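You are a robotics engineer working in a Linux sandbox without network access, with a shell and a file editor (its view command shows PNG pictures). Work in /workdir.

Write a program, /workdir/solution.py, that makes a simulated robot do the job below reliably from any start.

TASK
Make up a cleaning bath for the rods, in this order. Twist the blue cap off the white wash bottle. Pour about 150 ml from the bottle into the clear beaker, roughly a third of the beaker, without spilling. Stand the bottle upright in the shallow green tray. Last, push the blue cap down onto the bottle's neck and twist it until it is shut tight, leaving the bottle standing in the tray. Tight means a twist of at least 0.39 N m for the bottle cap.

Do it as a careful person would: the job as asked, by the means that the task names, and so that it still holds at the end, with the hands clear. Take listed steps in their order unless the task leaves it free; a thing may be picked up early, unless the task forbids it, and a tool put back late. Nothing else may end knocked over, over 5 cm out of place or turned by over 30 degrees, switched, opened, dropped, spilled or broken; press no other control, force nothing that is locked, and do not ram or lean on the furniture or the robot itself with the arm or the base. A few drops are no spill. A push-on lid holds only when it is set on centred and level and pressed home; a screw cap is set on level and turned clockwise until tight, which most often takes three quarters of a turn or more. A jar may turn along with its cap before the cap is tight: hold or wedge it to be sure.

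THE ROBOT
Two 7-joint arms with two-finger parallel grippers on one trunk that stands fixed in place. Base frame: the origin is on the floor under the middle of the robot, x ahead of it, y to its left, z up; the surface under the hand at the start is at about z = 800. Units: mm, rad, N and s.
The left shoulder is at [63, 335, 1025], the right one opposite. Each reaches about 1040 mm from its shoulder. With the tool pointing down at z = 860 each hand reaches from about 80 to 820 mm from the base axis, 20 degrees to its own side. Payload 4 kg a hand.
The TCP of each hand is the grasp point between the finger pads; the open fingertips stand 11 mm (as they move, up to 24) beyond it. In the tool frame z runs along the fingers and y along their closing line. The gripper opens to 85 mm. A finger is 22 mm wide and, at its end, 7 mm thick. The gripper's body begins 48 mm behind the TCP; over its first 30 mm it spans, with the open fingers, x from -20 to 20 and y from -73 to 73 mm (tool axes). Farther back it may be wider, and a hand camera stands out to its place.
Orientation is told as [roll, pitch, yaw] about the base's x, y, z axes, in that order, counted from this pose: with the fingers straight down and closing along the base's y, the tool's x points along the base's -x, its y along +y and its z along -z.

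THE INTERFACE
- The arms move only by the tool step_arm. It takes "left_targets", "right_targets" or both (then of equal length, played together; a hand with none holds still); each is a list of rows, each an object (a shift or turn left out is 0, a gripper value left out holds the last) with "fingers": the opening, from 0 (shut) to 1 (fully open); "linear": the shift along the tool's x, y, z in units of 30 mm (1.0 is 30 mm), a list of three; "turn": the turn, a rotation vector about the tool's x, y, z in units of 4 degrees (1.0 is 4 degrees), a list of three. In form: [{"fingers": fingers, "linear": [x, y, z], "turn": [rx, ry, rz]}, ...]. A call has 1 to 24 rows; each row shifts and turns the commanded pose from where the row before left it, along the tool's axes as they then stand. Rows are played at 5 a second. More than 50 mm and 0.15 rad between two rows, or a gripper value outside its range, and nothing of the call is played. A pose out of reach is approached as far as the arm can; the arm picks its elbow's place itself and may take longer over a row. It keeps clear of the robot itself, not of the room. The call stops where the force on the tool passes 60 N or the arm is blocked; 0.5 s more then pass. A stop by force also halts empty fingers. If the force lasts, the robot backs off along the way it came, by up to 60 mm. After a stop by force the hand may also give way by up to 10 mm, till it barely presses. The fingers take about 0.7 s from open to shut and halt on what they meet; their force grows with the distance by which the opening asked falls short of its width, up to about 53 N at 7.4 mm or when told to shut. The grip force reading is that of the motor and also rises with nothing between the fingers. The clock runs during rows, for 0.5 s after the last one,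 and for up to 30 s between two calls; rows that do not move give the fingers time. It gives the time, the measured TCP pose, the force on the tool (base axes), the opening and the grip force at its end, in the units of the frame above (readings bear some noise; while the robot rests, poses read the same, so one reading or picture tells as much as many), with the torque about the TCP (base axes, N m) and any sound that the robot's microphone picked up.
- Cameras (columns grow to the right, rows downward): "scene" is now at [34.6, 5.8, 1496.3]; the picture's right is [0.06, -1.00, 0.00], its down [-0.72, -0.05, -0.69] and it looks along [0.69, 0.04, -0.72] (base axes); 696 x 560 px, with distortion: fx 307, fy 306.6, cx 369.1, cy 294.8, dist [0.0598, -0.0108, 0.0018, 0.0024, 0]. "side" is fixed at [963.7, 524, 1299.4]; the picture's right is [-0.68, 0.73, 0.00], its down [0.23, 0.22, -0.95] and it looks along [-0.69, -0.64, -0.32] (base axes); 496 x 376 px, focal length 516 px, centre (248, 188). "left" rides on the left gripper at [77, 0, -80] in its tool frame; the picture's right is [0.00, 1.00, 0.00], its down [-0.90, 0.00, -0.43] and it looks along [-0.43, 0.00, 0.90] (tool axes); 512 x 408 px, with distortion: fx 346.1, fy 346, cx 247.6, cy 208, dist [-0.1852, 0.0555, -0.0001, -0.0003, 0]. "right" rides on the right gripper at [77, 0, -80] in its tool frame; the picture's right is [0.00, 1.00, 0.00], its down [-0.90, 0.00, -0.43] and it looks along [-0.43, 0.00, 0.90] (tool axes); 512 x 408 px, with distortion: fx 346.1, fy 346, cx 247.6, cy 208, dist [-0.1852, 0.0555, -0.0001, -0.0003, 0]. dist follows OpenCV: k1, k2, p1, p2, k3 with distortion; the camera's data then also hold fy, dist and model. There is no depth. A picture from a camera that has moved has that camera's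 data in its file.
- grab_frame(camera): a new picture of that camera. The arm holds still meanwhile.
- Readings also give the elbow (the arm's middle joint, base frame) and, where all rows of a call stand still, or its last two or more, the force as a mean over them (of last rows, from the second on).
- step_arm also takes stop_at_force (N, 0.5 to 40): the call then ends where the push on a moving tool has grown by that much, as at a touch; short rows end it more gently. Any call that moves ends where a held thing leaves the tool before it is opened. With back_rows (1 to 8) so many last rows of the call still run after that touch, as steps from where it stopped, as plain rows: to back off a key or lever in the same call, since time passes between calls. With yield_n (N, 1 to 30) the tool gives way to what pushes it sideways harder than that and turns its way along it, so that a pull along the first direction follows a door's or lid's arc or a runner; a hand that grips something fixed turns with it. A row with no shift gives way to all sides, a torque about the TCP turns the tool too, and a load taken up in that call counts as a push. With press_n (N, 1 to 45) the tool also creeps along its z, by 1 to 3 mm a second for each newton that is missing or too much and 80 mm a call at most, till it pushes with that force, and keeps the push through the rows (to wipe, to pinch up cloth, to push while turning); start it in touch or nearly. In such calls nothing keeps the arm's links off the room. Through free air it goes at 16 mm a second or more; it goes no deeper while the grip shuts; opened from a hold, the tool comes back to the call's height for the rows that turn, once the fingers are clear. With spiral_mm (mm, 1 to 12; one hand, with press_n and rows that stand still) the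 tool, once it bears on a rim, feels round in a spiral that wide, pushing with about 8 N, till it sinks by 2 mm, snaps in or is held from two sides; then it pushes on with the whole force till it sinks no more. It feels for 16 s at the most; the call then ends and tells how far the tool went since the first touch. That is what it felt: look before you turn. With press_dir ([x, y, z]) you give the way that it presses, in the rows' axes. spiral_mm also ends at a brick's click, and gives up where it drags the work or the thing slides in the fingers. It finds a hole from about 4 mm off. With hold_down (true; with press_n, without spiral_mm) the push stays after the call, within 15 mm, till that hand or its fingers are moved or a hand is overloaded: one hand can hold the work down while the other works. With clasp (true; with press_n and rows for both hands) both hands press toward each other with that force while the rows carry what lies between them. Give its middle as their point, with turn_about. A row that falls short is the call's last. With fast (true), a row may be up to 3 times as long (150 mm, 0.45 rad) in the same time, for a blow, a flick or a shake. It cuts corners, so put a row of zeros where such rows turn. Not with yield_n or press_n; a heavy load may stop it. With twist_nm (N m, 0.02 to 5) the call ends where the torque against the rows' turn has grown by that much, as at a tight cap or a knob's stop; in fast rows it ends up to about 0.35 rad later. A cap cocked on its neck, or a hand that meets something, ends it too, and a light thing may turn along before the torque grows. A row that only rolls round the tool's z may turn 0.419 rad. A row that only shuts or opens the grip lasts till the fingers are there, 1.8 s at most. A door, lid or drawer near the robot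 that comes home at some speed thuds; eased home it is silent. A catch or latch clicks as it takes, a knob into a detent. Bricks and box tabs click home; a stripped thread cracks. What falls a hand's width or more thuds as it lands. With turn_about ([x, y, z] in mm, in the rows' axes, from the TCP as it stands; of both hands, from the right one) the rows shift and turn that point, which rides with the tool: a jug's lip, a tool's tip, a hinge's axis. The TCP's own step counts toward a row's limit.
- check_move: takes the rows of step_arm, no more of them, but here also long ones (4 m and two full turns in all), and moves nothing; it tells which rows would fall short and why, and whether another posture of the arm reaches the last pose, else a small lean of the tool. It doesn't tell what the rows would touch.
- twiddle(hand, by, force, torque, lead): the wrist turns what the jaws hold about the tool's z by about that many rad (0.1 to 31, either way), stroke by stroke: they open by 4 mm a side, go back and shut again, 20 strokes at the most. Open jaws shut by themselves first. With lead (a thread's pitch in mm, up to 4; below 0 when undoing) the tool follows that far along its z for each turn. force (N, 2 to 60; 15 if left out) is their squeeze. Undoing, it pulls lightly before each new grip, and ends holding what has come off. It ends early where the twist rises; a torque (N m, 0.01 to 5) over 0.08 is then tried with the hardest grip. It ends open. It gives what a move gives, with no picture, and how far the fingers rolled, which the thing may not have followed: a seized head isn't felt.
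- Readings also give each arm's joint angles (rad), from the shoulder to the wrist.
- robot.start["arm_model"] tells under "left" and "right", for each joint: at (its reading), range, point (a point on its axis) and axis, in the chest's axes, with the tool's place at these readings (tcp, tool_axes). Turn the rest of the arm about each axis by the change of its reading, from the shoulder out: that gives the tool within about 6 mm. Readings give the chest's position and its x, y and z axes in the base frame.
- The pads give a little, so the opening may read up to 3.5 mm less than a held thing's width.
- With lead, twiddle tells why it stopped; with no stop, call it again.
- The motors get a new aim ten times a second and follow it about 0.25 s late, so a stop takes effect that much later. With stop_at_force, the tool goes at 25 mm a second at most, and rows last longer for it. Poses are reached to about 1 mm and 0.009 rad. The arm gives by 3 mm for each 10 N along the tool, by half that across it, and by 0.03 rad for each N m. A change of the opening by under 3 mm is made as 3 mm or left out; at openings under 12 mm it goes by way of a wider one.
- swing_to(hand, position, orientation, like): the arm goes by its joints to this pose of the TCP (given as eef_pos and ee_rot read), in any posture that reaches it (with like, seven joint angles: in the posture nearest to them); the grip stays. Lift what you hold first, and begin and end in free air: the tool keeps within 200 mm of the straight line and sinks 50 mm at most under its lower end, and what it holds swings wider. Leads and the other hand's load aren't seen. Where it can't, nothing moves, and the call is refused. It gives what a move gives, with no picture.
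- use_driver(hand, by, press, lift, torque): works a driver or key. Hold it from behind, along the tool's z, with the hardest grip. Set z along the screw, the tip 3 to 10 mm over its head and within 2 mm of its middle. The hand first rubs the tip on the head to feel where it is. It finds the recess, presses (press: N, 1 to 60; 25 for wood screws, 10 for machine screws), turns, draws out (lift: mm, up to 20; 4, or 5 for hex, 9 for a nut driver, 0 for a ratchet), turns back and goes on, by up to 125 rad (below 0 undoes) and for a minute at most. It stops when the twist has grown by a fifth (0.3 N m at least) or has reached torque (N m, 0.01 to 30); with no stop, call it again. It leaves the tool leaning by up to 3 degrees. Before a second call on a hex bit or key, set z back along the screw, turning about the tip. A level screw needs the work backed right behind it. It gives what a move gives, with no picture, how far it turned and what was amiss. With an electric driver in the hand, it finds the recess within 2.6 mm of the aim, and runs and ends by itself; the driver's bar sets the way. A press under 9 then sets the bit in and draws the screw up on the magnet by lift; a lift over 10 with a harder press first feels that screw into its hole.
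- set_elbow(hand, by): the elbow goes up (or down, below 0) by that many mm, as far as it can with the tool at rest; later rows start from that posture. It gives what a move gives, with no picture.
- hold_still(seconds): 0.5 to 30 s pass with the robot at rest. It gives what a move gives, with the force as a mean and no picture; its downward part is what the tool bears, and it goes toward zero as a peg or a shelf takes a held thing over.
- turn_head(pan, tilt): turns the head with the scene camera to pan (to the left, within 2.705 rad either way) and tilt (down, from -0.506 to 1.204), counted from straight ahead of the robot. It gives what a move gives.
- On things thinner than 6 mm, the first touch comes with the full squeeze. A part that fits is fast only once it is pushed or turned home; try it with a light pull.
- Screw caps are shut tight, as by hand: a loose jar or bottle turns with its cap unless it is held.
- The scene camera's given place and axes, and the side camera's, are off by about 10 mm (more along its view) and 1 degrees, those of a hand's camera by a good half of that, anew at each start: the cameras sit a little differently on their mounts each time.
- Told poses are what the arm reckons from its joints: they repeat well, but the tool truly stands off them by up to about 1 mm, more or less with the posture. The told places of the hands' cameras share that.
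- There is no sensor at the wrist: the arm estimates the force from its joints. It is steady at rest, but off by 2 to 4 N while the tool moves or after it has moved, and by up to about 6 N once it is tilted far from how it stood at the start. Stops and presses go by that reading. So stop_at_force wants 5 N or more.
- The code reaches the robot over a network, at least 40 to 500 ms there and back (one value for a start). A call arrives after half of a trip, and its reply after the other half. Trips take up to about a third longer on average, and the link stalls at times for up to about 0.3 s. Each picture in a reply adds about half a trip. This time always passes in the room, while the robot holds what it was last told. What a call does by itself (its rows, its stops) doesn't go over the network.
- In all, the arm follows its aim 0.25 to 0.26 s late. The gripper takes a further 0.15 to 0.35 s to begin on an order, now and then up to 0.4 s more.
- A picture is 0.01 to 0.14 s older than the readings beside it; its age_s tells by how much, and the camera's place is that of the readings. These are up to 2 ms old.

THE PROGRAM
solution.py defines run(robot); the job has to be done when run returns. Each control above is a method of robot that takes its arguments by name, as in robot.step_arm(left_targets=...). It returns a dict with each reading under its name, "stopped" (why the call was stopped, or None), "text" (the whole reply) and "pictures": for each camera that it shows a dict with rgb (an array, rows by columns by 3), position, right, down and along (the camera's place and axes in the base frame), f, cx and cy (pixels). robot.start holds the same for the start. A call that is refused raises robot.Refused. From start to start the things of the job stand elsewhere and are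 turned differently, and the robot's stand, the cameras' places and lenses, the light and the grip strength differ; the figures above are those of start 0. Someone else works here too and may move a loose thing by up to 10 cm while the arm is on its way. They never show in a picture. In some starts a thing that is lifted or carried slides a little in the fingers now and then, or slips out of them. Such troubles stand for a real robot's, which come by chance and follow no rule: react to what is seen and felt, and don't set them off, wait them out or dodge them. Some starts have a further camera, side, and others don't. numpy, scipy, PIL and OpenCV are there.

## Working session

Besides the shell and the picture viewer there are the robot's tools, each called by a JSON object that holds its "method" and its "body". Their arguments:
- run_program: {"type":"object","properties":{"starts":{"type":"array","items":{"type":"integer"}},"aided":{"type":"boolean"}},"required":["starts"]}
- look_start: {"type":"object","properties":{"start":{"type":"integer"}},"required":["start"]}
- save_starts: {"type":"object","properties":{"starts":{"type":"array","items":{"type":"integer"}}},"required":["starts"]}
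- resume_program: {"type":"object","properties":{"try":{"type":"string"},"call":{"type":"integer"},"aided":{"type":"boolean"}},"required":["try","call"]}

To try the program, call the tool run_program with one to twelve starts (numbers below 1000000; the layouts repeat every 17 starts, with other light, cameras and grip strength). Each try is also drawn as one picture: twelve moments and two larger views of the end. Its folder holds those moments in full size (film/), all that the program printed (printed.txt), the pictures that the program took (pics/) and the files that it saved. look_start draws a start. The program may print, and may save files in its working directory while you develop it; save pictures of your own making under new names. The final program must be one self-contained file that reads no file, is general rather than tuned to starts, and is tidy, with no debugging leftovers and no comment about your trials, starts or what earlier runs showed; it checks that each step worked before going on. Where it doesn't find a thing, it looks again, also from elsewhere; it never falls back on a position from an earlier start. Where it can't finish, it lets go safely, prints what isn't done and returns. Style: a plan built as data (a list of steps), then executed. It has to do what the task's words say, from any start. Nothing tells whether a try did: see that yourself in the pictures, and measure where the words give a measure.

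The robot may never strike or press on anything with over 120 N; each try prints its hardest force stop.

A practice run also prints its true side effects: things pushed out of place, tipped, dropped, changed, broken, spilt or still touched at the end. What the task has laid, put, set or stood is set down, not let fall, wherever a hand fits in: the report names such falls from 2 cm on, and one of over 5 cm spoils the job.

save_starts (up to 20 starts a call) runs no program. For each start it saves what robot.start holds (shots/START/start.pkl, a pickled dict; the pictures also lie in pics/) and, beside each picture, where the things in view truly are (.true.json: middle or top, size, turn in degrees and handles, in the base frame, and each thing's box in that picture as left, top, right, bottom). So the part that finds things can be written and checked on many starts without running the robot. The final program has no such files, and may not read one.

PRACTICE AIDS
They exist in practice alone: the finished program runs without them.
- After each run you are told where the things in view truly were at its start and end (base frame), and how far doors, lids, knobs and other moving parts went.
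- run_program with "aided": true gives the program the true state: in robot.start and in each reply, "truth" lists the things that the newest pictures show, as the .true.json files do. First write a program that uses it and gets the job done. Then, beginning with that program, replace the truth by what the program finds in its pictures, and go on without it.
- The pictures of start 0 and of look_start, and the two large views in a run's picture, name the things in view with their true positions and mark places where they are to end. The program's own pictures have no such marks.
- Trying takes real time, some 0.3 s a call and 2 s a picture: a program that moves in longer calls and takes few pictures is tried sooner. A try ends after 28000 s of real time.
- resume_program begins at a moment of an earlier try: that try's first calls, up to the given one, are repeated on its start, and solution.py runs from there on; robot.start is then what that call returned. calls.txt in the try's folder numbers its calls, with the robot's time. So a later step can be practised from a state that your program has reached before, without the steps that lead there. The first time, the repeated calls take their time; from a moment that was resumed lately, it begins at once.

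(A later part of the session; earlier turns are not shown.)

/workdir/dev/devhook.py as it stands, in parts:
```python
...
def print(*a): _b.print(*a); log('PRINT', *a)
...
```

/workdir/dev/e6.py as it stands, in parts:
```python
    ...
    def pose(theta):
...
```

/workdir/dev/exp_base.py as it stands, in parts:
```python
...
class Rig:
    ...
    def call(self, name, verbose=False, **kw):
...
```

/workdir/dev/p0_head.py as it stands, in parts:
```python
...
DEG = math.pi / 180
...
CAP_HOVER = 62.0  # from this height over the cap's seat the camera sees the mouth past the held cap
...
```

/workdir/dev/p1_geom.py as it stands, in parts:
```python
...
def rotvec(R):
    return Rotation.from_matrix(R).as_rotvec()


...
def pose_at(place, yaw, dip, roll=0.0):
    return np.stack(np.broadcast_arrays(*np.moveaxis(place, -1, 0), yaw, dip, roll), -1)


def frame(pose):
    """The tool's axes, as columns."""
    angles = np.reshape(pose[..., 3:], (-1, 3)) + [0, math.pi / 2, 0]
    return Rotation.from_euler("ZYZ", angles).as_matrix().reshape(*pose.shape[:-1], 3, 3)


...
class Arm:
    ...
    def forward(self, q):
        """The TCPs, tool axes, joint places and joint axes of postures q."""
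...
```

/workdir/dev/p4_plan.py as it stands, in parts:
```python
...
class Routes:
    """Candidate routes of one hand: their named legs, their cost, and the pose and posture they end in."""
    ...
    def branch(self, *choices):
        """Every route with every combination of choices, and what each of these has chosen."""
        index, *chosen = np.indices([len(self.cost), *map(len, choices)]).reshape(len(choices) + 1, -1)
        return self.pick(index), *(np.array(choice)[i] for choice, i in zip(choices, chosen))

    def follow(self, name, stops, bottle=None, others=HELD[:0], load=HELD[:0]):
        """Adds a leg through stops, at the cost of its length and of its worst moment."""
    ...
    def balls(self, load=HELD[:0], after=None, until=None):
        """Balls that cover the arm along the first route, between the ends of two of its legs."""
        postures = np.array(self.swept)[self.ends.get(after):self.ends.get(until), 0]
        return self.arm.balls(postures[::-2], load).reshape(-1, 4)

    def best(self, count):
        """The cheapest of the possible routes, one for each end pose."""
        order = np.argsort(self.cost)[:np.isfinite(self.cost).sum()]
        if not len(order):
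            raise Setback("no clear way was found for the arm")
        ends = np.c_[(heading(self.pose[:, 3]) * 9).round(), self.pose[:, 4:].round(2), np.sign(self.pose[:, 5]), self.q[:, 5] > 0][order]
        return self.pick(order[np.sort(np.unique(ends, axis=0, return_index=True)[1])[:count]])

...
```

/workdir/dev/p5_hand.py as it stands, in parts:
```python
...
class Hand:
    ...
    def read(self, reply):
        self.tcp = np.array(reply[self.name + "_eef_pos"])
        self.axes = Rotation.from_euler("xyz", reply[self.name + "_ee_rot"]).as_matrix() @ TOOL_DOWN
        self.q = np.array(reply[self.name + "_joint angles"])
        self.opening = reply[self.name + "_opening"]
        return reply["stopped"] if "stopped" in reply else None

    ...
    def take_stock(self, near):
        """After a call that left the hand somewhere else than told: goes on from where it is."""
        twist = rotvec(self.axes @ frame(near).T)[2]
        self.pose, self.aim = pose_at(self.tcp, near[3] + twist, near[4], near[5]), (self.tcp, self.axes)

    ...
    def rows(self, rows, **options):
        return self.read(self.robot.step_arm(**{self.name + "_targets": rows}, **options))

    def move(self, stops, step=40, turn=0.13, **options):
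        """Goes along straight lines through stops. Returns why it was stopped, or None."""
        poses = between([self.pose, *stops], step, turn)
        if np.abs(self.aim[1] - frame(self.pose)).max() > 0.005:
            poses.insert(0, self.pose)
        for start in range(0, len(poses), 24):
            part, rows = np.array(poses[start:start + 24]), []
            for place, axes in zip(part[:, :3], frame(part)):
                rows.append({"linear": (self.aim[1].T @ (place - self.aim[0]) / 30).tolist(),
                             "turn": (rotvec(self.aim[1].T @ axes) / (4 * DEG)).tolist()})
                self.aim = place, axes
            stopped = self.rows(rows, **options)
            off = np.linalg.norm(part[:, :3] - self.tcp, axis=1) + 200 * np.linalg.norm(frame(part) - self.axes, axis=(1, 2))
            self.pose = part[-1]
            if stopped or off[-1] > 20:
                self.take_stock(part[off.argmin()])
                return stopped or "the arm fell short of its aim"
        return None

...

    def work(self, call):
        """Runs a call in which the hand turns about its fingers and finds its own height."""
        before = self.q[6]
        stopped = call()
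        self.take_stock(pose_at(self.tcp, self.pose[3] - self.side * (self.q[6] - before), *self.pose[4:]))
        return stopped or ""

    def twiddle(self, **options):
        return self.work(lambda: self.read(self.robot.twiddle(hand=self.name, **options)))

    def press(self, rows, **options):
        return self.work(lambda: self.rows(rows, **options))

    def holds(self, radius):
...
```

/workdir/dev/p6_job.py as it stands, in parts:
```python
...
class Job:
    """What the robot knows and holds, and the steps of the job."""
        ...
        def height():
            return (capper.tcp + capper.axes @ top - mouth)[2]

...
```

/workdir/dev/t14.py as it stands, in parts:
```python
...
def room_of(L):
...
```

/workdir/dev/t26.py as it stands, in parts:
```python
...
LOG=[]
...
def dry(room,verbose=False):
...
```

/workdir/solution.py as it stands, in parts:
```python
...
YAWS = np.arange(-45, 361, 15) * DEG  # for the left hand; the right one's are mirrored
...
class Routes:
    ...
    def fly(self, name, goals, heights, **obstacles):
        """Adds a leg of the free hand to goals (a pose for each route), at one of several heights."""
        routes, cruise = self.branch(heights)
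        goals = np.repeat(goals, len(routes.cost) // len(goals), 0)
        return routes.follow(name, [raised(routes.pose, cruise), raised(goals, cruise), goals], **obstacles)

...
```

```bash
cd /workdir/dev; cat p2_view.py p3_find.py
```

```text
# ---------------------------------------------------------------- pictures

class View:
    """One picture with the geometry of the camera that took it."""

    def __init__(self, camera, picture):
        self.camera = camera
        told = np.array([picture[k] for k in ("right", "down", "along")], float)
        self.told = np.array(picture["position"], float), Rotation.from_matrix(told).as_matrix()
        self.origin, self.axes = self.told
        f = picture["f"]
        self.K = np.array([[f, 0, picture["cx"]], [0, picture.get("fy", f), picture["cy"]], [0, 0, 1.0]])
        self.dist = np.array(picture.get("dist", np.zeros(5)), float)
        self.rgb = np.asarray(picture["rgb"])
        tone = cv2.GaussianBlur(np.log(self.rgb.astype(np.float32) + 20), (0, 0), 0.7)
        self.light = tone.mean(2)
        colour = tone - self.light[..., None]
        grey = np.abs(colour).max(2) < 0.15
        red, green, blue = np.moveaxis(colour - np.median(colour[grey], 0), 2, 0)
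        self.blue, self.green = blue - red, green - np.maximum(red, blue)
        self.hidden = np.zeros(self.light.shape, np.uint8)

    def correct(self, mount):
        """Takes in how the camera sits off its told place: a shift and a turn, in its own axes."""
        self.origin = self.told[0] + mount[:3] @ self.told[1]
        self.axes = rot(mount[3:6]) @ self.told[1]
        return self

    def project(self, points):
        shape = np.shape(points)[:-1]
        x, y, z = (self.axes @ (np.reshape(points, (-1, 3)) - self.origin).T).astype(np.float32)
        z = np.maximum(z, 1e-3)
        x, y = x / z, y / z
        r2 = np.minimum(x * x + y * y, 3)
        k1, k2, p1, p2, k3 = self.dist.tolist()
        (fx, _, cx), (_, fy, cy), _ = self.K.tolist()
        gain = 1 + r2 * (k1 + r2 * (k2 + r2 * k3)) + 2 * p1 * y + 2 * p2 * x
        return np.stack([(x * gain + p2 * r2) * fx + cx, (y * gain + p1 * r2) * fy + cy], -1).reshape(*shape, 2)

    def slopes(self, pixels):
        """The lines of sight through pixels, in the camera's axes, one unit deep."""
        pixels = np.asarray(pixels, float).reshape(-1, 1, 2)
        flat = cv2.undistortPointsIter(pixels, self.K, self.dist, None, None, (cv2.TERM_CRITERIA_COUNT, 20, 0))
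        return np.c_[flat.reshape(-1, 2), np.ones(len(pixels))]

    def sample(self, image, points):
        """The values of image where the points show; nan where they are hidden or out of the picture."""
        pixels = self.project(points)
        count = pixels.size // 2
        table = np.resize(pixels.reshape(-1, 2), (count // 1024 + 1, 1024, 2))
        image = np.where(self.hidden, np.nan, image).astype(np.float32)
        values = cv2.remap(image, table, None, cv2.INTER_LINEAR, borderValue=math.nan)
        return values.ravel()[:count].reshape(pixels.shape[:-1])

    def hide(self, balls):
        """Leaves out of the picture what these balls cover."""
        for *centre, radius in balls:
            sight = unit(centre - self.origin)
            if (centre - self.origin) @ self.axes[2] > radius:
                rim = rot(sight * np.arange(16)[:, None] * math.pi / 8) @ unit(np.cross(sight, self.axes[1]))
                cv2.fillConvexPoly(self.hidden, self.project(centre + radius * rim).clip(-9e3, 9e3).astype(np.int32), 1)
        return self


def level_grid(centre, half, step, z):
    x, y = (centre[i] + np.arange(-(half[i] // step), half[i] // step + 1) * step for i in range(2))
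    return np.stack(np.broadcast_arrays(x[:, None], y[None], float(z)), -1)


def grain_matches(views, step=2.0, half=12, reach=12):
    """Spots of the bench's grain that show in two views: pairs of (view, lines of sight)."""
    grid, edge = level_grid(*WORKPLACE, step, BENCH), half + reach
    grains, usable = [], []
    for view in views:
        flat = np.nan_to_num(view.sample(view.light, grid))
        fine = cv2.GaussianBlur(flat, (0, 0), 0.7) - cv2.GaussianBlur(flat, (0, 0), 4)
        calm = ~ndimage.maximum_filter((np.abs(fine) > 0.22) | (flat < 1), 7)
        grains.append(np.tanh(fine / 0.06) * calm)
        usable.append(ndimage.uniform_filter(calm.astype(float), 2 * half + 1) > 0.9)
    matches = []
    for a, b in itertools.combinations(range(len(views)), 2):
        spots = []
        for i, j in np.argwhere((usable[a] & usable[b])[edge:-edge:16, edge:-edge:16]) * 16 + edge:
            fit = cv2.matchTemplate(grains[b][i - edge:i + edge + 1, j - edge:j + edge + 1],
                                    grains[a][i - half:i + half + 1, j - half:j + half + 1], cv2.TM_CCOEFF_NORMED)
            u, v = np.unravel_index(fit.argmax(), fit.shape)
            if fit[u, v] > 0.6 and 0 < min(u, v) and max(u, v) < 2 * reach:
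                shift = [u - reach + crest(fit[u - 1:u + 2, v]), v - reach + crest(fit[u, v - 1:v + 2]), 0]
                spots.append((grid[i, j], grid[i, j] + step * np.array(shift)))
        if spots:
            matches.append([(views[k], views[k].slopes(views[k].project(points)))
                            for k, points in zip((a, b), np.array(spots).transpose(1, 0, 2))])
    return matches


def crest(three):
    """Where the parabola through three values peaks, counted from the middle one."""
    return 0.5 * (three[2] - three[0]) / max(2 * three[1] - three[0] - three[2], 1e-9)


def calibrate(views):
    """How each camera sits off its told place, from making the views agree on the bench's grain."""
    matches = grain_matches(views)
    hand, head = [4, 4, 7] + [0.008] * 3 + [1] * 3, [7, 7, 15] + [0.014] * 3 + [0] * 3

    def mounts(x):
        return dict(zip(("left", "right", "scene"), x.reshape(3, 9) * [hand, hand, head]))

    def on_bench(view, slopes, mount):
        origin, rays = view.correct(mount[view.camera]).origin + mount[view.camera][6:], slopes @ view.axes
        return origin[:2] + rays[:, :2] * (BENCH - origin[2]) / rays[:, 2:]

    def misfit(x):
        mount = mounts(x)
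        return np.concatenate([(on_bench(*a, mount) - on_bench(*b, mount)).ravel() for a, b in matches] + [3 * x])

    x = np.zeros(27)
    for scale in (3, 1):
        x = least_squares(misfit, x, loss="soft_l1", f_scale=scale, xtol=1e-3).x
    return mounts(x)


# ---------------------------------------------------------------- finding things

def ring(height, radius, count=32, part=1.0, middle=0.0):
    """Outline points on a circle, or on part of it; middle 0 is the side toward the camera."""
    return np.array([(height, radius, middle + t * part * math.pi, 0) for t in np.linspace(-1, 1, count, False) + 1 / count])


def near_arc(height, radius, count=12):
    """Outline points on the arc of a circle that lies between the two flanks."""
    return np.array([(height, radius, 0, t) for t in np.linspace(-0.9, 0.9, count)])


def flanks(low, high, radius, count=10):
    """Outline points on the two straight sides of a cylinder."""
    return np.array([(h, radius, 0, t) for h in np.linspace(low, high, count) for t in (-1, 1)])


def outline(view, shape, feet, axes, width):
    """Points just inside, on and just outside the outline of a round thing, for many poses of it."""
    height, radius, angle, share = shape.T
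    axes = np.broadcast_to(axes, feet.shape)
    rise = ((view.origin - feet) * axes).sum(1, keepdims=True)
    toward = view.origin - feet - rise * axes
    away = np.linalg.norm(toward, axis=1, keepdims=True)
    frame = np.stack([unit(toward), np.cross(axes, unit(toward)), axes], 1)
    angle = angle + share * np.arccos(np.minimum(radius / away, 1))
    out = np.stack([np.cos(angle), np.sin(angle), 0 * angle], -1)
    on = out * radius[:, None] + UP * height[:, None]
    sight = unit(on - np.c_[away, 0 * away, rise][:, None])
    across = unit(out - sight * np.einsum("...i,...i", out, sight)[..., None]) @ frame
    return feet[:, None] + on @ frame + width * np.array([-1, 0, 1])[:, None, None, None] * across


def lighter(view, points):
    inside, _, outside = view.sample(view.light, points)
    return np.tanh((inside - outside) / 0.3)


def hazier(view, points):
    inside, _, outside = view.sample(view.light, points)
    return np.tanh((inside - outside) / 0.1) * (np.abs(inside - outside) < 0.8)


def darker(view, points):
    return -lighter(view, points)


def bright_line(view, points):
    inside, on, outside = view.sample(view.light, points)
    return np.tanh(np.minimum(on - inside, on - outside) / 0.08 + 0.3)


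def blue_edge(view, points):
    light, blue = view.sample(view.light, points[::2]), view.sample(view.blue, points[::2])
    return np.tanh(np.hypot(light[0] - light[1], blue[0] - blue[1]) / 0.35) * np.clip(blue[0] / 0.15 - 0.5, -0.3, 1)


def blue(view, points):
    return np.clip(view.sample(view.blue, points[1]) / 0.15 - 1, -1, 1)


def not_blue(view, points):
    return -blue(view, points)


BODY = [(lighter, np.r_[near_arc(3, BOTTLE_R - 1), flanks(8, 130, BOTTLE_R, 12)])]
LOWER_BODY = [(lighter, np.r_[near_arc(3, BOTTLE_R - 1, 8), flanks(8, 45, BOTTLE_R, 12)])]
CAP = [(blue_edge, np.r_[ring(0, CAP_R, 20, 0.42, math.pi), near_arc(-CAP_H, CAP_R, 20)]),
       (lighter, ring(0, CAP_R, 8, 0.35)), (blue, ring(0, 9, 12))]
MOUTH = [(darker, ring(0, MOUTH_R, 12, 0.3)), (blue_edge, ring(-COLLAR_DROP - 1, CAP_R, 24, 0.48)),
         (not_blue, ring(0, 9, 12, 0.5))]
CAPPED = BODY + [(blue_edge, ring(CAP_TOP, CAP_R, 24))]
UNCAPPED = BODY + [(blue_edge, ring(BOTTLE_H - COLLAR_DROP - 1, CAP_R, 8, 0.45))]
BEAKER = [(bright_line, ring(BEAKER_H - 1, BEAKER_R - 0.7, 24)),
          (hazier, np.r_[near_arc(3, BEAKER_R - 1.5, 8), flanks(10, 95, BEAKER_R, 6)])]


def match(views, model, feet, axes, width):
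    """How well the outline of model shows in views for each pose: 1 at best, about 0 by chance."""
    total, seen = np.zeros(len(feet)), np.zeros(len(feet))
    for view in views:
        step = max(width, 1.5 * np.linalg.norm(feet.mean(0) - view.origin) / view.K[0, 0])
        for test, shape in model:
            values = test(view, outline(view, shape, feet, axes, step))
            total += np.nansum(values, 1)
            seen += np.isfinite(values).sum(1)
    return total / np.maximum(seen, sum(len(shape) for _, shape in model) * (0.3 + 0.2 * len(views)))


def refine(score, guess, spread, width):
    """The best parameters near guess and their score, by ever narrower random sampling."""
    random, mean, cover = np.random.default_rng(0), np.array(guess, float), np.diag(np.square(spread))
    for turn in range(12):
        trials = random.multivariate_normal(mean, cover, 300)
        best = trials[np.argsort(score(trials, width * 0.75 ** turn))[-30:]]
        cover = 0.2 * cover + 1.3 * np.cov(best.T)
        mean = best.mean(0)
    return mean, float(score(mean[None], 0)[0])


def search(score, centre, half, step):
    """The places on a grid that score best among their neighbours, the best first."""
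    grid = level_grid(centre, half, step, 0)[..., :2]
    values = np.concatenate([score(part, step) for part in np.array_split(grid.reshape(-1, 2), grid.size // 4000 + 1)])
    values = values.reshape(grid.shape[:2])
    peaks = values == ndimage.maximum_filter(values, 9)
    return grid[peaks][np.argsort(-values[peaks])[:5]]


def find_standing(views, model, z, area=WORKPLACE, step=4):
    """Where on level z an upright round thing stands, and how well it shows."""
    def score(places, width):
        return match(views, model, np.c_[places, np.full(len(places), z)], UP, max(width, 2.5))

    place, quality = max((refine(score, place, [step] * 2, step) for place in search(score, *area, step)),
                         key=lambda found: found[1])
    return np.r_[place, z], quality


def find_near(view, model, guess, spread):
    """Where exactly an upright round thing is that lies near guess and as high, and how well it shows."""
    place, quality = refine(lambda places, width: match([view], model, places, UP, width), guess, [spread, spread, 0], spread)
    return place, quality * (gap(place, guess) < 3 * spread)


def find_held_cap(view, tcp, axes):
    """The cap in the fingers: the middle of its top in the tool frame and its lean, and how well it shows."""
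    usual = np.array([0, 0, CAP_SINK, 0])

    def score(trials, width):
        upward = np.c_[np.sin(trials[:, 3]), 0 * trials[:, 3], -np.cos(trials[:, 3])]
        unusual = (((trials - usual) / [35, 8, 35, 1]) ** 2).sum(1)
        return match([view], CAP, tcp + trials[:, :3] @ axes.T, upward @ axes.T, width) - unusual

    return refine(score, usual, [3, 0.7, 3, 0.05], 4)


def liquid_level(view, before, beaker):
    """The height of the liquid's surface over the bench, and how well it shows against a view from before the pour.

    The picture gets lighter below both edges of the surface, and bluer below the far one. As the
    liquid may slosh, each edge is read by itself."""
    heights = np.arange(0, BEAKER_H - 10, 0.5)

    def edge(middle, image, contrast):
        shape = np.concatenate([ring(h, BORE_R, 25, 0.3, middle) for h in heights])
        points = outline(view, shape, beaker[None], UP, 0)[1].reshape(len(heights), -1, 3)
        change = view.sample(getattr(view, image), points) - before.sample(getattr(before, image), points)
        steps = -ndimage.gaussian_filter1d(ndimage.uniform_filter1d(np.nan_to_num(change), 3), 3.5, axis=0, order=1)
        return ndimage.gaussian_filter1d(np.tanh(steps / contrast).mean(1), 2)

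    near, far = edge(0, "light", 0.008), edge(math.pi, "light", 0.006) + edge(math.pi, "blue", 0.003)
    slosh = np.abs(heights[:, None] - heights)
    fit = (near[:, None] + far) / 3 - (slosh / 25) ** 2
    return heights[list(np.unravel_index(fit.argmax(), fit.shape))].mean(), fit.max()


def mean_seen(values, least):
    """The mean over the last axis of what was seen, made smaller where fewer than least values were."""
    return np.nansum(values, -1) / np.maximum(np.isfinite(values).sum(-1), least)


def find_tray(views, area=WORKPLACE):
    """The middle of the tray, and how well its green rim shows."""
    z, half = BENCH + TRAY_H - 3, np.array(TRAY_SIZE) / 2
    along = np.linspace(-0.85, 0.85, 8)
    border = np.array([p for side in (-1, 1) for t in along for p in (side + 1j * t, t + 1j * side)])
    normal = np.trunc(border.real) + 1j * np.trunc(border.imag)
    border = border.real * half[0] + 1j * border.imag * half[1]

    def green(places, offsets):
        points = (places[:, :1] + 1j * places[:, 1:2]) + offsets
        points = np.stack([points.real, points.imag, np.full(points.shape, z)], -1)
        return np.concatenate([np.clip(view.sample(view.green, points) / 0.15, 0, 1) for view in views], -1)

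    def filled(places, _):
        return mean_seen(green(places, 0.7 * border[::2] * np.exp(2j * np.arange(16))), 8 + 3 * len(views))

    def framed(poses, width):
        inside, outside = (green(poses, (border + side * max(width, 4) * normal) * np.exp(1j * poses[:, 2:]))
                           for side in (-1, 1))
        return mean_seen(inside - outside, 12 + 6 * len(views))

    fits = [refine(framed, [*place, yaw], [10, 10, 0.4], 18)
            for place in search(filled, *area, 10)[:2] for yaw in np.arange(3) * math.pi / 3]
    pose, quality = max(fits, key=lambda found: found[1])
    return np.array([pose[0], pose[1], BENCH + TRAY_FLOOR]), quality


def bare_bench(view):
    """Where the picture shows bare bench: wide stretches that are dull grey and have no sharp edge."""
    edge = cv2.morphologyEx(view.light, cv2.MORPH_GRADIENT, np.ones((3, 3)))
    usual = np.nanmedian(view.sample(view.light, level_grid(*WORKPLACE, 20, BENCH)))
    calm = (edge < 0.18) & (view.light < usual + 0.6) & (np.abs(view.blue) < 0.15) & (view.green < 0.08)
    regions = ndimage.label(ndimage.minimum_filter(calm & (view.hidden == 0), 5))[0]
    wide = np.bincount(regions.ravel()) > 0.04 * regions.size
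    return ndimage.maximum_filter(wide[regions] & (regions > 0), 3)


def clutter_heights(views):
    """For a grid over the workplace: how high something may stand there, as no view saw past it.

    A thing that hides no bench beyond its own footprint from any view is flat."""
    grid, low = level_grid(*WORKPLACE, CELL, BENCH), BENCH + FLAT_H / 2
    points = grid + UP * np.arange(4, CLUTTER_H, 8)[:, None, None, None]
    bare = np.array([view.sample(bare_bench(view), points) for view in views])
    filled = np.logical_and.accumulate(~(bare > 0.5).any(0))
    covered = filled[0] | ((bare[:, 1] > 0.5).sum(0) < 0.3 * np.isfinite(bare[:, 1]).sum(0))
    footprint, standing = ndimage.maximum_filter(covered, 3).astype(float), np.zeros_like(filled)
    for view, seen in zip(views, np.isfinite(bare)):
        behind = points + (points - view.origin) * (low - points[..., 2:]) / (points[..., 2:] - view.origin[2])
        cells = np.moveaxis((behind - grid[0, 0])[..., :2] / CELL, -1, 0)
        standing |= filled & seen & (ndimage.map_coordinates(footprint, cells, order=0) == 0)
    tall = ndimage.uniform_filter(standing.sum(0) - 0.06 * filled.sum(0), 7) > 0
    return BENCH + np.maximum(FLAT_H * covered, 8 * filled.sum(0) * tall)
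```

```bash
cd /workdir/dev; cat t26.py; cat /workdir/lg; cat /workdir/pic; cat t23.py; ls /workdir /workdir/runs
```

```text
# dry run of the whole plan on kinematics only
exec(open('/workdir/dev/t14.py').read().split("if __name__")[0].replace("class Setback(Exception): pass",""))
LOG=[]
def note(*a): LOG.append(a)
def dry(room,verbose=False):
    class R: start=S
    job=Job(R); job.room=room; out=[]
    for h,g in zip(job.hands,hands().values()): h.q,h.pose=g.q,g.pose
    def go(h,stops):
        for P in between([h.pose,*stops],40,0.2): h.q=h.arm.inverse(P[None],h.q[None],3)[0][0]
        h.pose=stops[-1]
    for h in job.hands: h.go=lambda stops,*a,h=h: go(h,stops)
    def watch(*a): job.watch(*a); out.append(f'w{LOG[-1][2][0]:.0f}')
    def carry(r,leg):
        go(H,[*r.legs[leg+' up'][0],*r.legs[leg][0]]); room.bottle=np.r_[H.pose[:2],800]; out.append(f'{leg}:{H.pose[3]/DEG%360:.0f}' + (f"^{r.legs[leg][0,:,2].max()-895:.0f}" if r.legs[leg][0,:,2].max()>935 else ''))
    try:
        job.share_out(); H,C=job.holder,job.capper; r=job.plan(H,C); out.append(f'{H.name} {r.cost[0]:.1f}')
        H.pose,H.q=r.legs['swing'][0,0],r.swept[0][0]
        watch(room.bottle,r.balls(until='grip'))
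        go(H,[*r.legs['reach'][0],*r.legs['grip'][0]]); job.holding=True
        r=job.plan(H,C)
        if 'shift' in r.legs: carry(r,'shift'); go(H,r.legs['stand'][0])
        job.hover(room.bottle+253*UP,0); out.append('uncap'); job.opened=True
        r=job.plan(H,C); watch(room.beaker,r.balls(HELD,until='to beaker')); carry(r,'to beaker')
        watch(room.beaker,r.balls(HELD,after='to beaker',until='pour'),FROM_ASIDE); job.poured=True
        r=job.plan(H,C); watch(room.tray,r.balls(HELD,until='to tray')); carry(r,'to tray'); watch(room.tray); go(H,r.legs['into tray'][0]); room.bottle=room.tray.copy()
        job.hover(room.bottle+253*UP,-math.pi); out.append('recap'); go(C,[C.pose-[0,0,0,math.pi,0,0]])
        away=backed(H.pose,75); watch(room.bottle,H.sweep([away,raised(away,SWING_Z)])); go(H,[away,raised(away,SWING_Z)]); watch(room.bottle); watch(room.tray)
    except Setback as e: out.append('FAIL')
    return ' '.join(out)
if __name__=='__main__':
    for L in map(int,sys.argv[1:]):
        t=time.time(); print(L,dry(room_of(L)),round(time.time()-t),flush=True)
#!/bin/bash
# compact log: notes, prints, stops
for r in "$@"; do echo "== $r"; grep -E 'NOTE|PRINT|STOP|REFUSED|Error|cpu' /workdir/runs/$r/log.txt | grep -v 'NOTE watch\|NOTE pour .* 0.0 0' | sed -E 's/ +/ /g; s/NOTE //; s/\{.(left|right)_targets[^}]*\}//' | cut -c1-${W:-150}; done
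#!/bin/bash
# pic run cols scale n1 n2 ... (PIC numbers)
r=$1; c=$2; s=$3; shift 3; f=(); for n in "$@"; do if [[ $n == *:* ]]; then rr=${n%:*}; n=${n#*:}; else rr=$r; fi; f+=($(ls /workdir/runs/$rr/pics/*.png | grep -v /000_ | sed -n "${n}p")); done; python3 /workdir/dev/mont.py /workdir/pics/m.png $c $s "${f[@]}"
exec(open('/workdir/dev/t14.py').read().split("if __name__")[0].replace("class Setback(Exception): pass",""))
note=lambda *a: print(*a)
def job_of(run):
    D=pickle.load(open(f'/workdir/runs/{run}/room.pkl','rb'))
    class R: start=pickle.load(open(f'/workdir/runs/{run}/start.pkl','rb'))
    job=Job(R); job.room=Room.__new__(Room); job.room.__dict__.update(D['room'])
    for h,q,p in zip(job.hands,D['q'],D['pose']): h.q,h.pose=q,p
    return job
if __name__=='__main__':
    job=job_of('011_start23'); room=job.room; l,r=job.hands
    rt=job.plan(l,r)
    sw=np.array(rt.swept)[:,0]; print(rt.ends)
    B=l.arm.balls(sw); BH=l.arm.balls(sw,HELD); cap=over_cap(r,room.tray[None])[1][0]
    print(l.arm.strain(sw).round(1)); print(room.crowding(B,None,HELD[:0]).round(1)); print(room.crowding(BH,None,HELD[:0]).round(1)); print(room.crowding(B,None,cap).round(1))
    HH=(room.field==0).sum(2)*4+800
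    save('m',[cv2.resize(cv2.applyColorMap(gray(HH,800,960),cv2.COLORMAP_JET)[::-1,::-1,::-1],None,fx=4,fy=4,interpolation=cv2.INTER_NEAREST)])
/workdir:
dev
lg
pic
pics
runs
shots
solution.py
start0
tab.py

/workdir/runs:
002_start0
003_start0
004_start0
004_start17
004_start34
005_start0
005_start102
005_start17
005_start51
005_start68
005_start85
006_start85
007_start85
008_start85
009_start18
009_start20
009_start21
009_start24
009_start25
009_start27
009_start28
009_start32
010_start22
011_start22
011_start23
011_start35
```

```bash
cd /workdir/dev; cat > t27.py <<'E'
exec(open('/workdir/dev/t26.py').read().split("if __name__")[0])
room=room_of(1); print(room.bottle,room.beaker,room.tray)
oh=Job.hover
def hover(self,place,turn):
    if turn:
        C,H=self.capper,self.holder
        print('holder',H.pose[:3],H.pose[3:]/DEG,H.q.round(2)); print('capper',C.pose[:3],C.pose[3:]/DEG,C.q.round(2))
        print(H.arm.forward(H.q[None])[2][0].round())
        routes=Routes(C,self.room); routes,yaw=routes.branch(routes.side*YAWS)
        r=routes.fly('reach',pose_at(place,yaw,math.pi/2),[0,1100,1150],H.balls()[13:]); print(r.cost.reshape(-1,3).T.round(1))
        r=r.best(20); print((r.pose[:,3]/DEG).round())
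        work = [r.pose + [0, 0, -CAP_HOVER, turned, 0, 0] for turned in (0, turn - 0.5, turn + 0.5)]
        print(r.follow('work',work).cost, r.q.round(2))
    oh(self,place,turn)
Job.hover=hover
print(dry(room))
for l in LOG: 
    if l[0]=='plan': print(l)
E
python3 t27.py
```

```text
Traceback (most recent call last):
  File "/workdir/dev/t27.py", line 1, in <module>
    exec(open('/workdir/dev/t26.py').read().split("if __name__")[0])
    ~~~~^^^^^^^^^^^^^^^^^^^^^^^^^^^^^^^^^^^^^^^^^^^^^^^^^^^^^^^^^^^^
  File "<string>", line 2
    exec(open('/workdir/dev/t14.py').read().split("
                                                  ^
SyntaxError: unterminated string literal (detected at line 2)
```

```bash
cd /workdir/dev; sed -i '1s/.*/exec(open("\/workdir\/dev\/t26.py").read().rsplit("if __name__",1)[0])/' t27.py; python3 t27.py
```

```text
[681. -38. 800.] [756. 189. 800.] [529.  67. 809.]
holder [530.41  68.41 904.  ] [45. 25.  0.] [1.15 0.93 0.19 1.54 1.   1.28 0.74]
capper [ 446.39 -241.32 1212.37] [-285.    52.5    0. ] [ 0.16  0.08  0.49  1.45 -0.69  1.64 -1.55]
[[  60.  330.  896.]
 [  65.  332. 1025.]
 [ 140.  181. 1151.]
 [ 203.   25. 1276.]
 [ 287.  -79. 1116.]
 [ 332. -130. 1035.]
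 [ 439.  -23.  964.]]
[[inf inf inf inf inf inf inf inf inf inf inf inf 2.9 2.2 1.7 1.2 0.9 0.9 0.9 0.9 0.9 0.8 0.8 0.8 2.5 inf inf inf]
 [inf inf inf inf inf inf inf inf inf inf inf inf inf inf 3.1 2.9 2.8 2.8 2.8 2.7 2.7 2.7 2.7 2.7 2.7 inf inf inf]
 [inf inf inf inf inf inf inf inf inf inf inf inf inf inf inf inf inf inf inf inf inf inf inf inf inf inf inf inf]]
[-285. -270. -300. -255. -240. -225. -210. -195. -180. -165. -150. -315. -135.]
[inf inf inf inf inf inf inf inf inf inf inf inf inf] [[ 0.88  0.81  0.5   0.82 -0.35  1.57 -3.05]
 [ 0.9   0.82  0.54  0.82 -0.39  1.58 -3.05]
 [ 0.86  0.81  0.44  0.82 -0.32  1.56 -3.05]
 [ 0.91  0.82  0.59  0.82 -0.42  1.58 -3.05]
 [ 0.93  0.83  0.63  0.82 -0.45  1.59 -3.05]
 [ 0.94  0.84  0.66  0.83 -0.47  1.6  -3.05]
 [ 0.95  0.84  0.7   0.83 -0.5   1.6  -3.05]
 [ 0.96  0.84  0.72  0.83 -0.52  1.61 -3.05]
 [ 0.97  0.85  0.75  0.83 -0.54  1.61 -3.05]
 [ 0.97  0.85  0.77  0.83 -0.56  1.62 -3.05]
 [ 0.98  0.86  0.8   0.83 -0.57  1.62 -3.05]
 [ 0.84  0.8   0.39  0.82 -0.27  1.56 -3.05]
 [ 0.99  0.86  0.82  0.83 -0.59  1.63 -3.05]]
left 4.8 w1 shift:0 uncap w1 to beaker:30 w0 w1 to tray:45 w4 FAIL
('plan', 'left', array([4.85]), {'grip': [683, -38, 895, 0], 'shift': [602, -70, 930, 0], 'to beaker': [700, 291, 930, 30], 'to tray': [530, 68, 930, 45]})
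('plan', 'right', array([6.38]), {'grip': [682, -36, 895, 75], 'shift': [419, -38, 930, 105], 'to beaker': [640, 191, 930, 90], 'to tray': [529, 69, 930, 90]})
('plan', 'left', array([4.85]), {'grip': [683, -38, 895, 0], 'shift': [602, -70, 930, 0], 'to beaker': [700, 291, 930, 30], 'to tray': [530, 68, 930, 45]})
('plan', 'left', array([3.92]), {'shift': [602, -70, 930, 0], 'to beaker': [700, 291, 930, 30], 'to tray': [530, 68, 930, 45]})
('plan', 'left', array([4.6]), {'to beaker': [700, 291, 930, 30], 'to tray': [530, 68, 930, 45]})
('plan', 'left', array([0.79]), {'to tray': [530, 68, 930, 45]})
```

```bash
cd /workdir/dev; cp p6_job.py p6_job.bak1; cp p4_plan.py p4_plan.bak1; cp p5_hand.py p5_hand.bak1
python3 - <<'E'
import re
def sub(f,a,b,n=1):
    s=open(f).read(); assert s.count(a)>=1,(f,a); open(f,'w').write(s.replace(a,b) if n==0 else s.replace(a,b,n))
# hand: keep the aim consistent if a call is refused
sub('p5_hand.py','''            part, rows = np.array(poses[start:start + 24]), []
            for place, axes in zip(part[:, :3], frame(part)):
                rows.append({"linear": (self.aim[1].T @ (place - self.aim[0]) / 30).tolist(),
                             "turn": (rotvec(self.aim[1].T @ axes) / (4 * DEG)).tolist()})
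                self.aim = place, axes
            stopped = self.rows(rows, **options)
            off = np.linalg.norm(part[:, :3] - self.tcp, axis=1) + 200 * np.linalg.norm(frame(part) - self.axes, axis=(1, 2))
            self.pose = part[-1]
''','''            part = np.array(poses[start:start + 24])
            aims = [self.aim, *zip(part[:, :3], frame(part))]
            stopped = self.rows([{"linear": (axes.T @ (next_place - place) / 30).tolist(),
                                  "turn": (rotvec(axes.T @ next_axes) / (4 * DEG)).tolist()}
                                 for (place, axes), (next_place, next_axes) in itertools.pairwise(aims)], **options)
            off = np.linalg.norm(part[:, :3] - self.tcp, axis=1) + 200 * np.linalg.norm(frame(part) - self.axes, axis=(1, 2))
            self.pose, self.aim = part[-1], aims[-1]
''')
sub('p5_hand.py','''    def work(self, call):
        """Runs a call in which the hand turns about its fingers and finds its own height."""
        before = self.q[6]
        stopped = call()
        self.take_stock(pose_at(self.tcp, self.pose[3] - self.side * (self.q[6] - before), *self.pose[4:]))
        return stopped or ""

    def twiddle(self, **options):
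        return self.work(lambda: self.read(self.robot.twiddle(hand=self.name, **options)))

    def press(self, rows, **options):
        return self.work(lambda: self.rows(rows, **options))
''','''    def work(self, reply):
        """Takes in a call in which the hand turned about its fingers and found its own height."""
        before, stopped = self.q[6], self.read(reply)
        self.take_stock(pose_at(self.tcp, self.pose[3] - self.side * (self.q[6] - before), *self.pose[4:]))
        return stopped or ""

    def twiddle(self, **options):
        """Turns what the fingers hold. Returns why it ended, and how far they rolled."""
        reply = self.robot.twiddle(hand=self.name, **options)
        return self.work(reply), reply["fingers rolled"]

    def press(self, rows, **options):
        return self.work(self.robot.step_arm(**{self.name + "_targets": rows}, press_n=12, **options))
''')
E
grep -n "twiddle" /workdir/runs/011_start22/log.txt | cut -c1-220; grep -n -A8 "twiddle" /workdir/runs/011_start22/log.txt | grep '>>' | cut -c1-200; grep -n "touch\|pressed\|turned\|twiddled" /workdir/runs/011_start22/log.txt | cut -c1-200
```

```text
67:35 twiddle 105.0 {'hand': 'right', 'by': -12.0, 'force': 50, 'lead': -4.0} STOP it has come off its thread and is still held  -5.428 
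232:123 twiddle 264.1 {'hand': 'right', 'by': 8.0, 'force': 30, 'torque': 0.6, 'lead': 4.0} STOP the twist at the wrist rose to the torque asked for  1.187 
234:   NOTE twiddled the twist at the wrist rose to the torque asked for [ 392.2  -174.7  1004.3    -2.35    1.57    0.  ]
209:   NOTE touch [np.float64(-0.6341407384683342), np.float64(-0.14992152617013407), np.float64(4.6473713439654505)] -0.01 5.65
212:   NOTE pressed 5.55
215:   NOTE turned  [ 393.6  -175.   1005.2    -4.97    1.56    0.  ] 3.55
234:   NOTE twiddled the twist at the wrist rose to the torque asked for [ 392.2  -174.7  1004.3    -2.35    1.57    0.  ]
```

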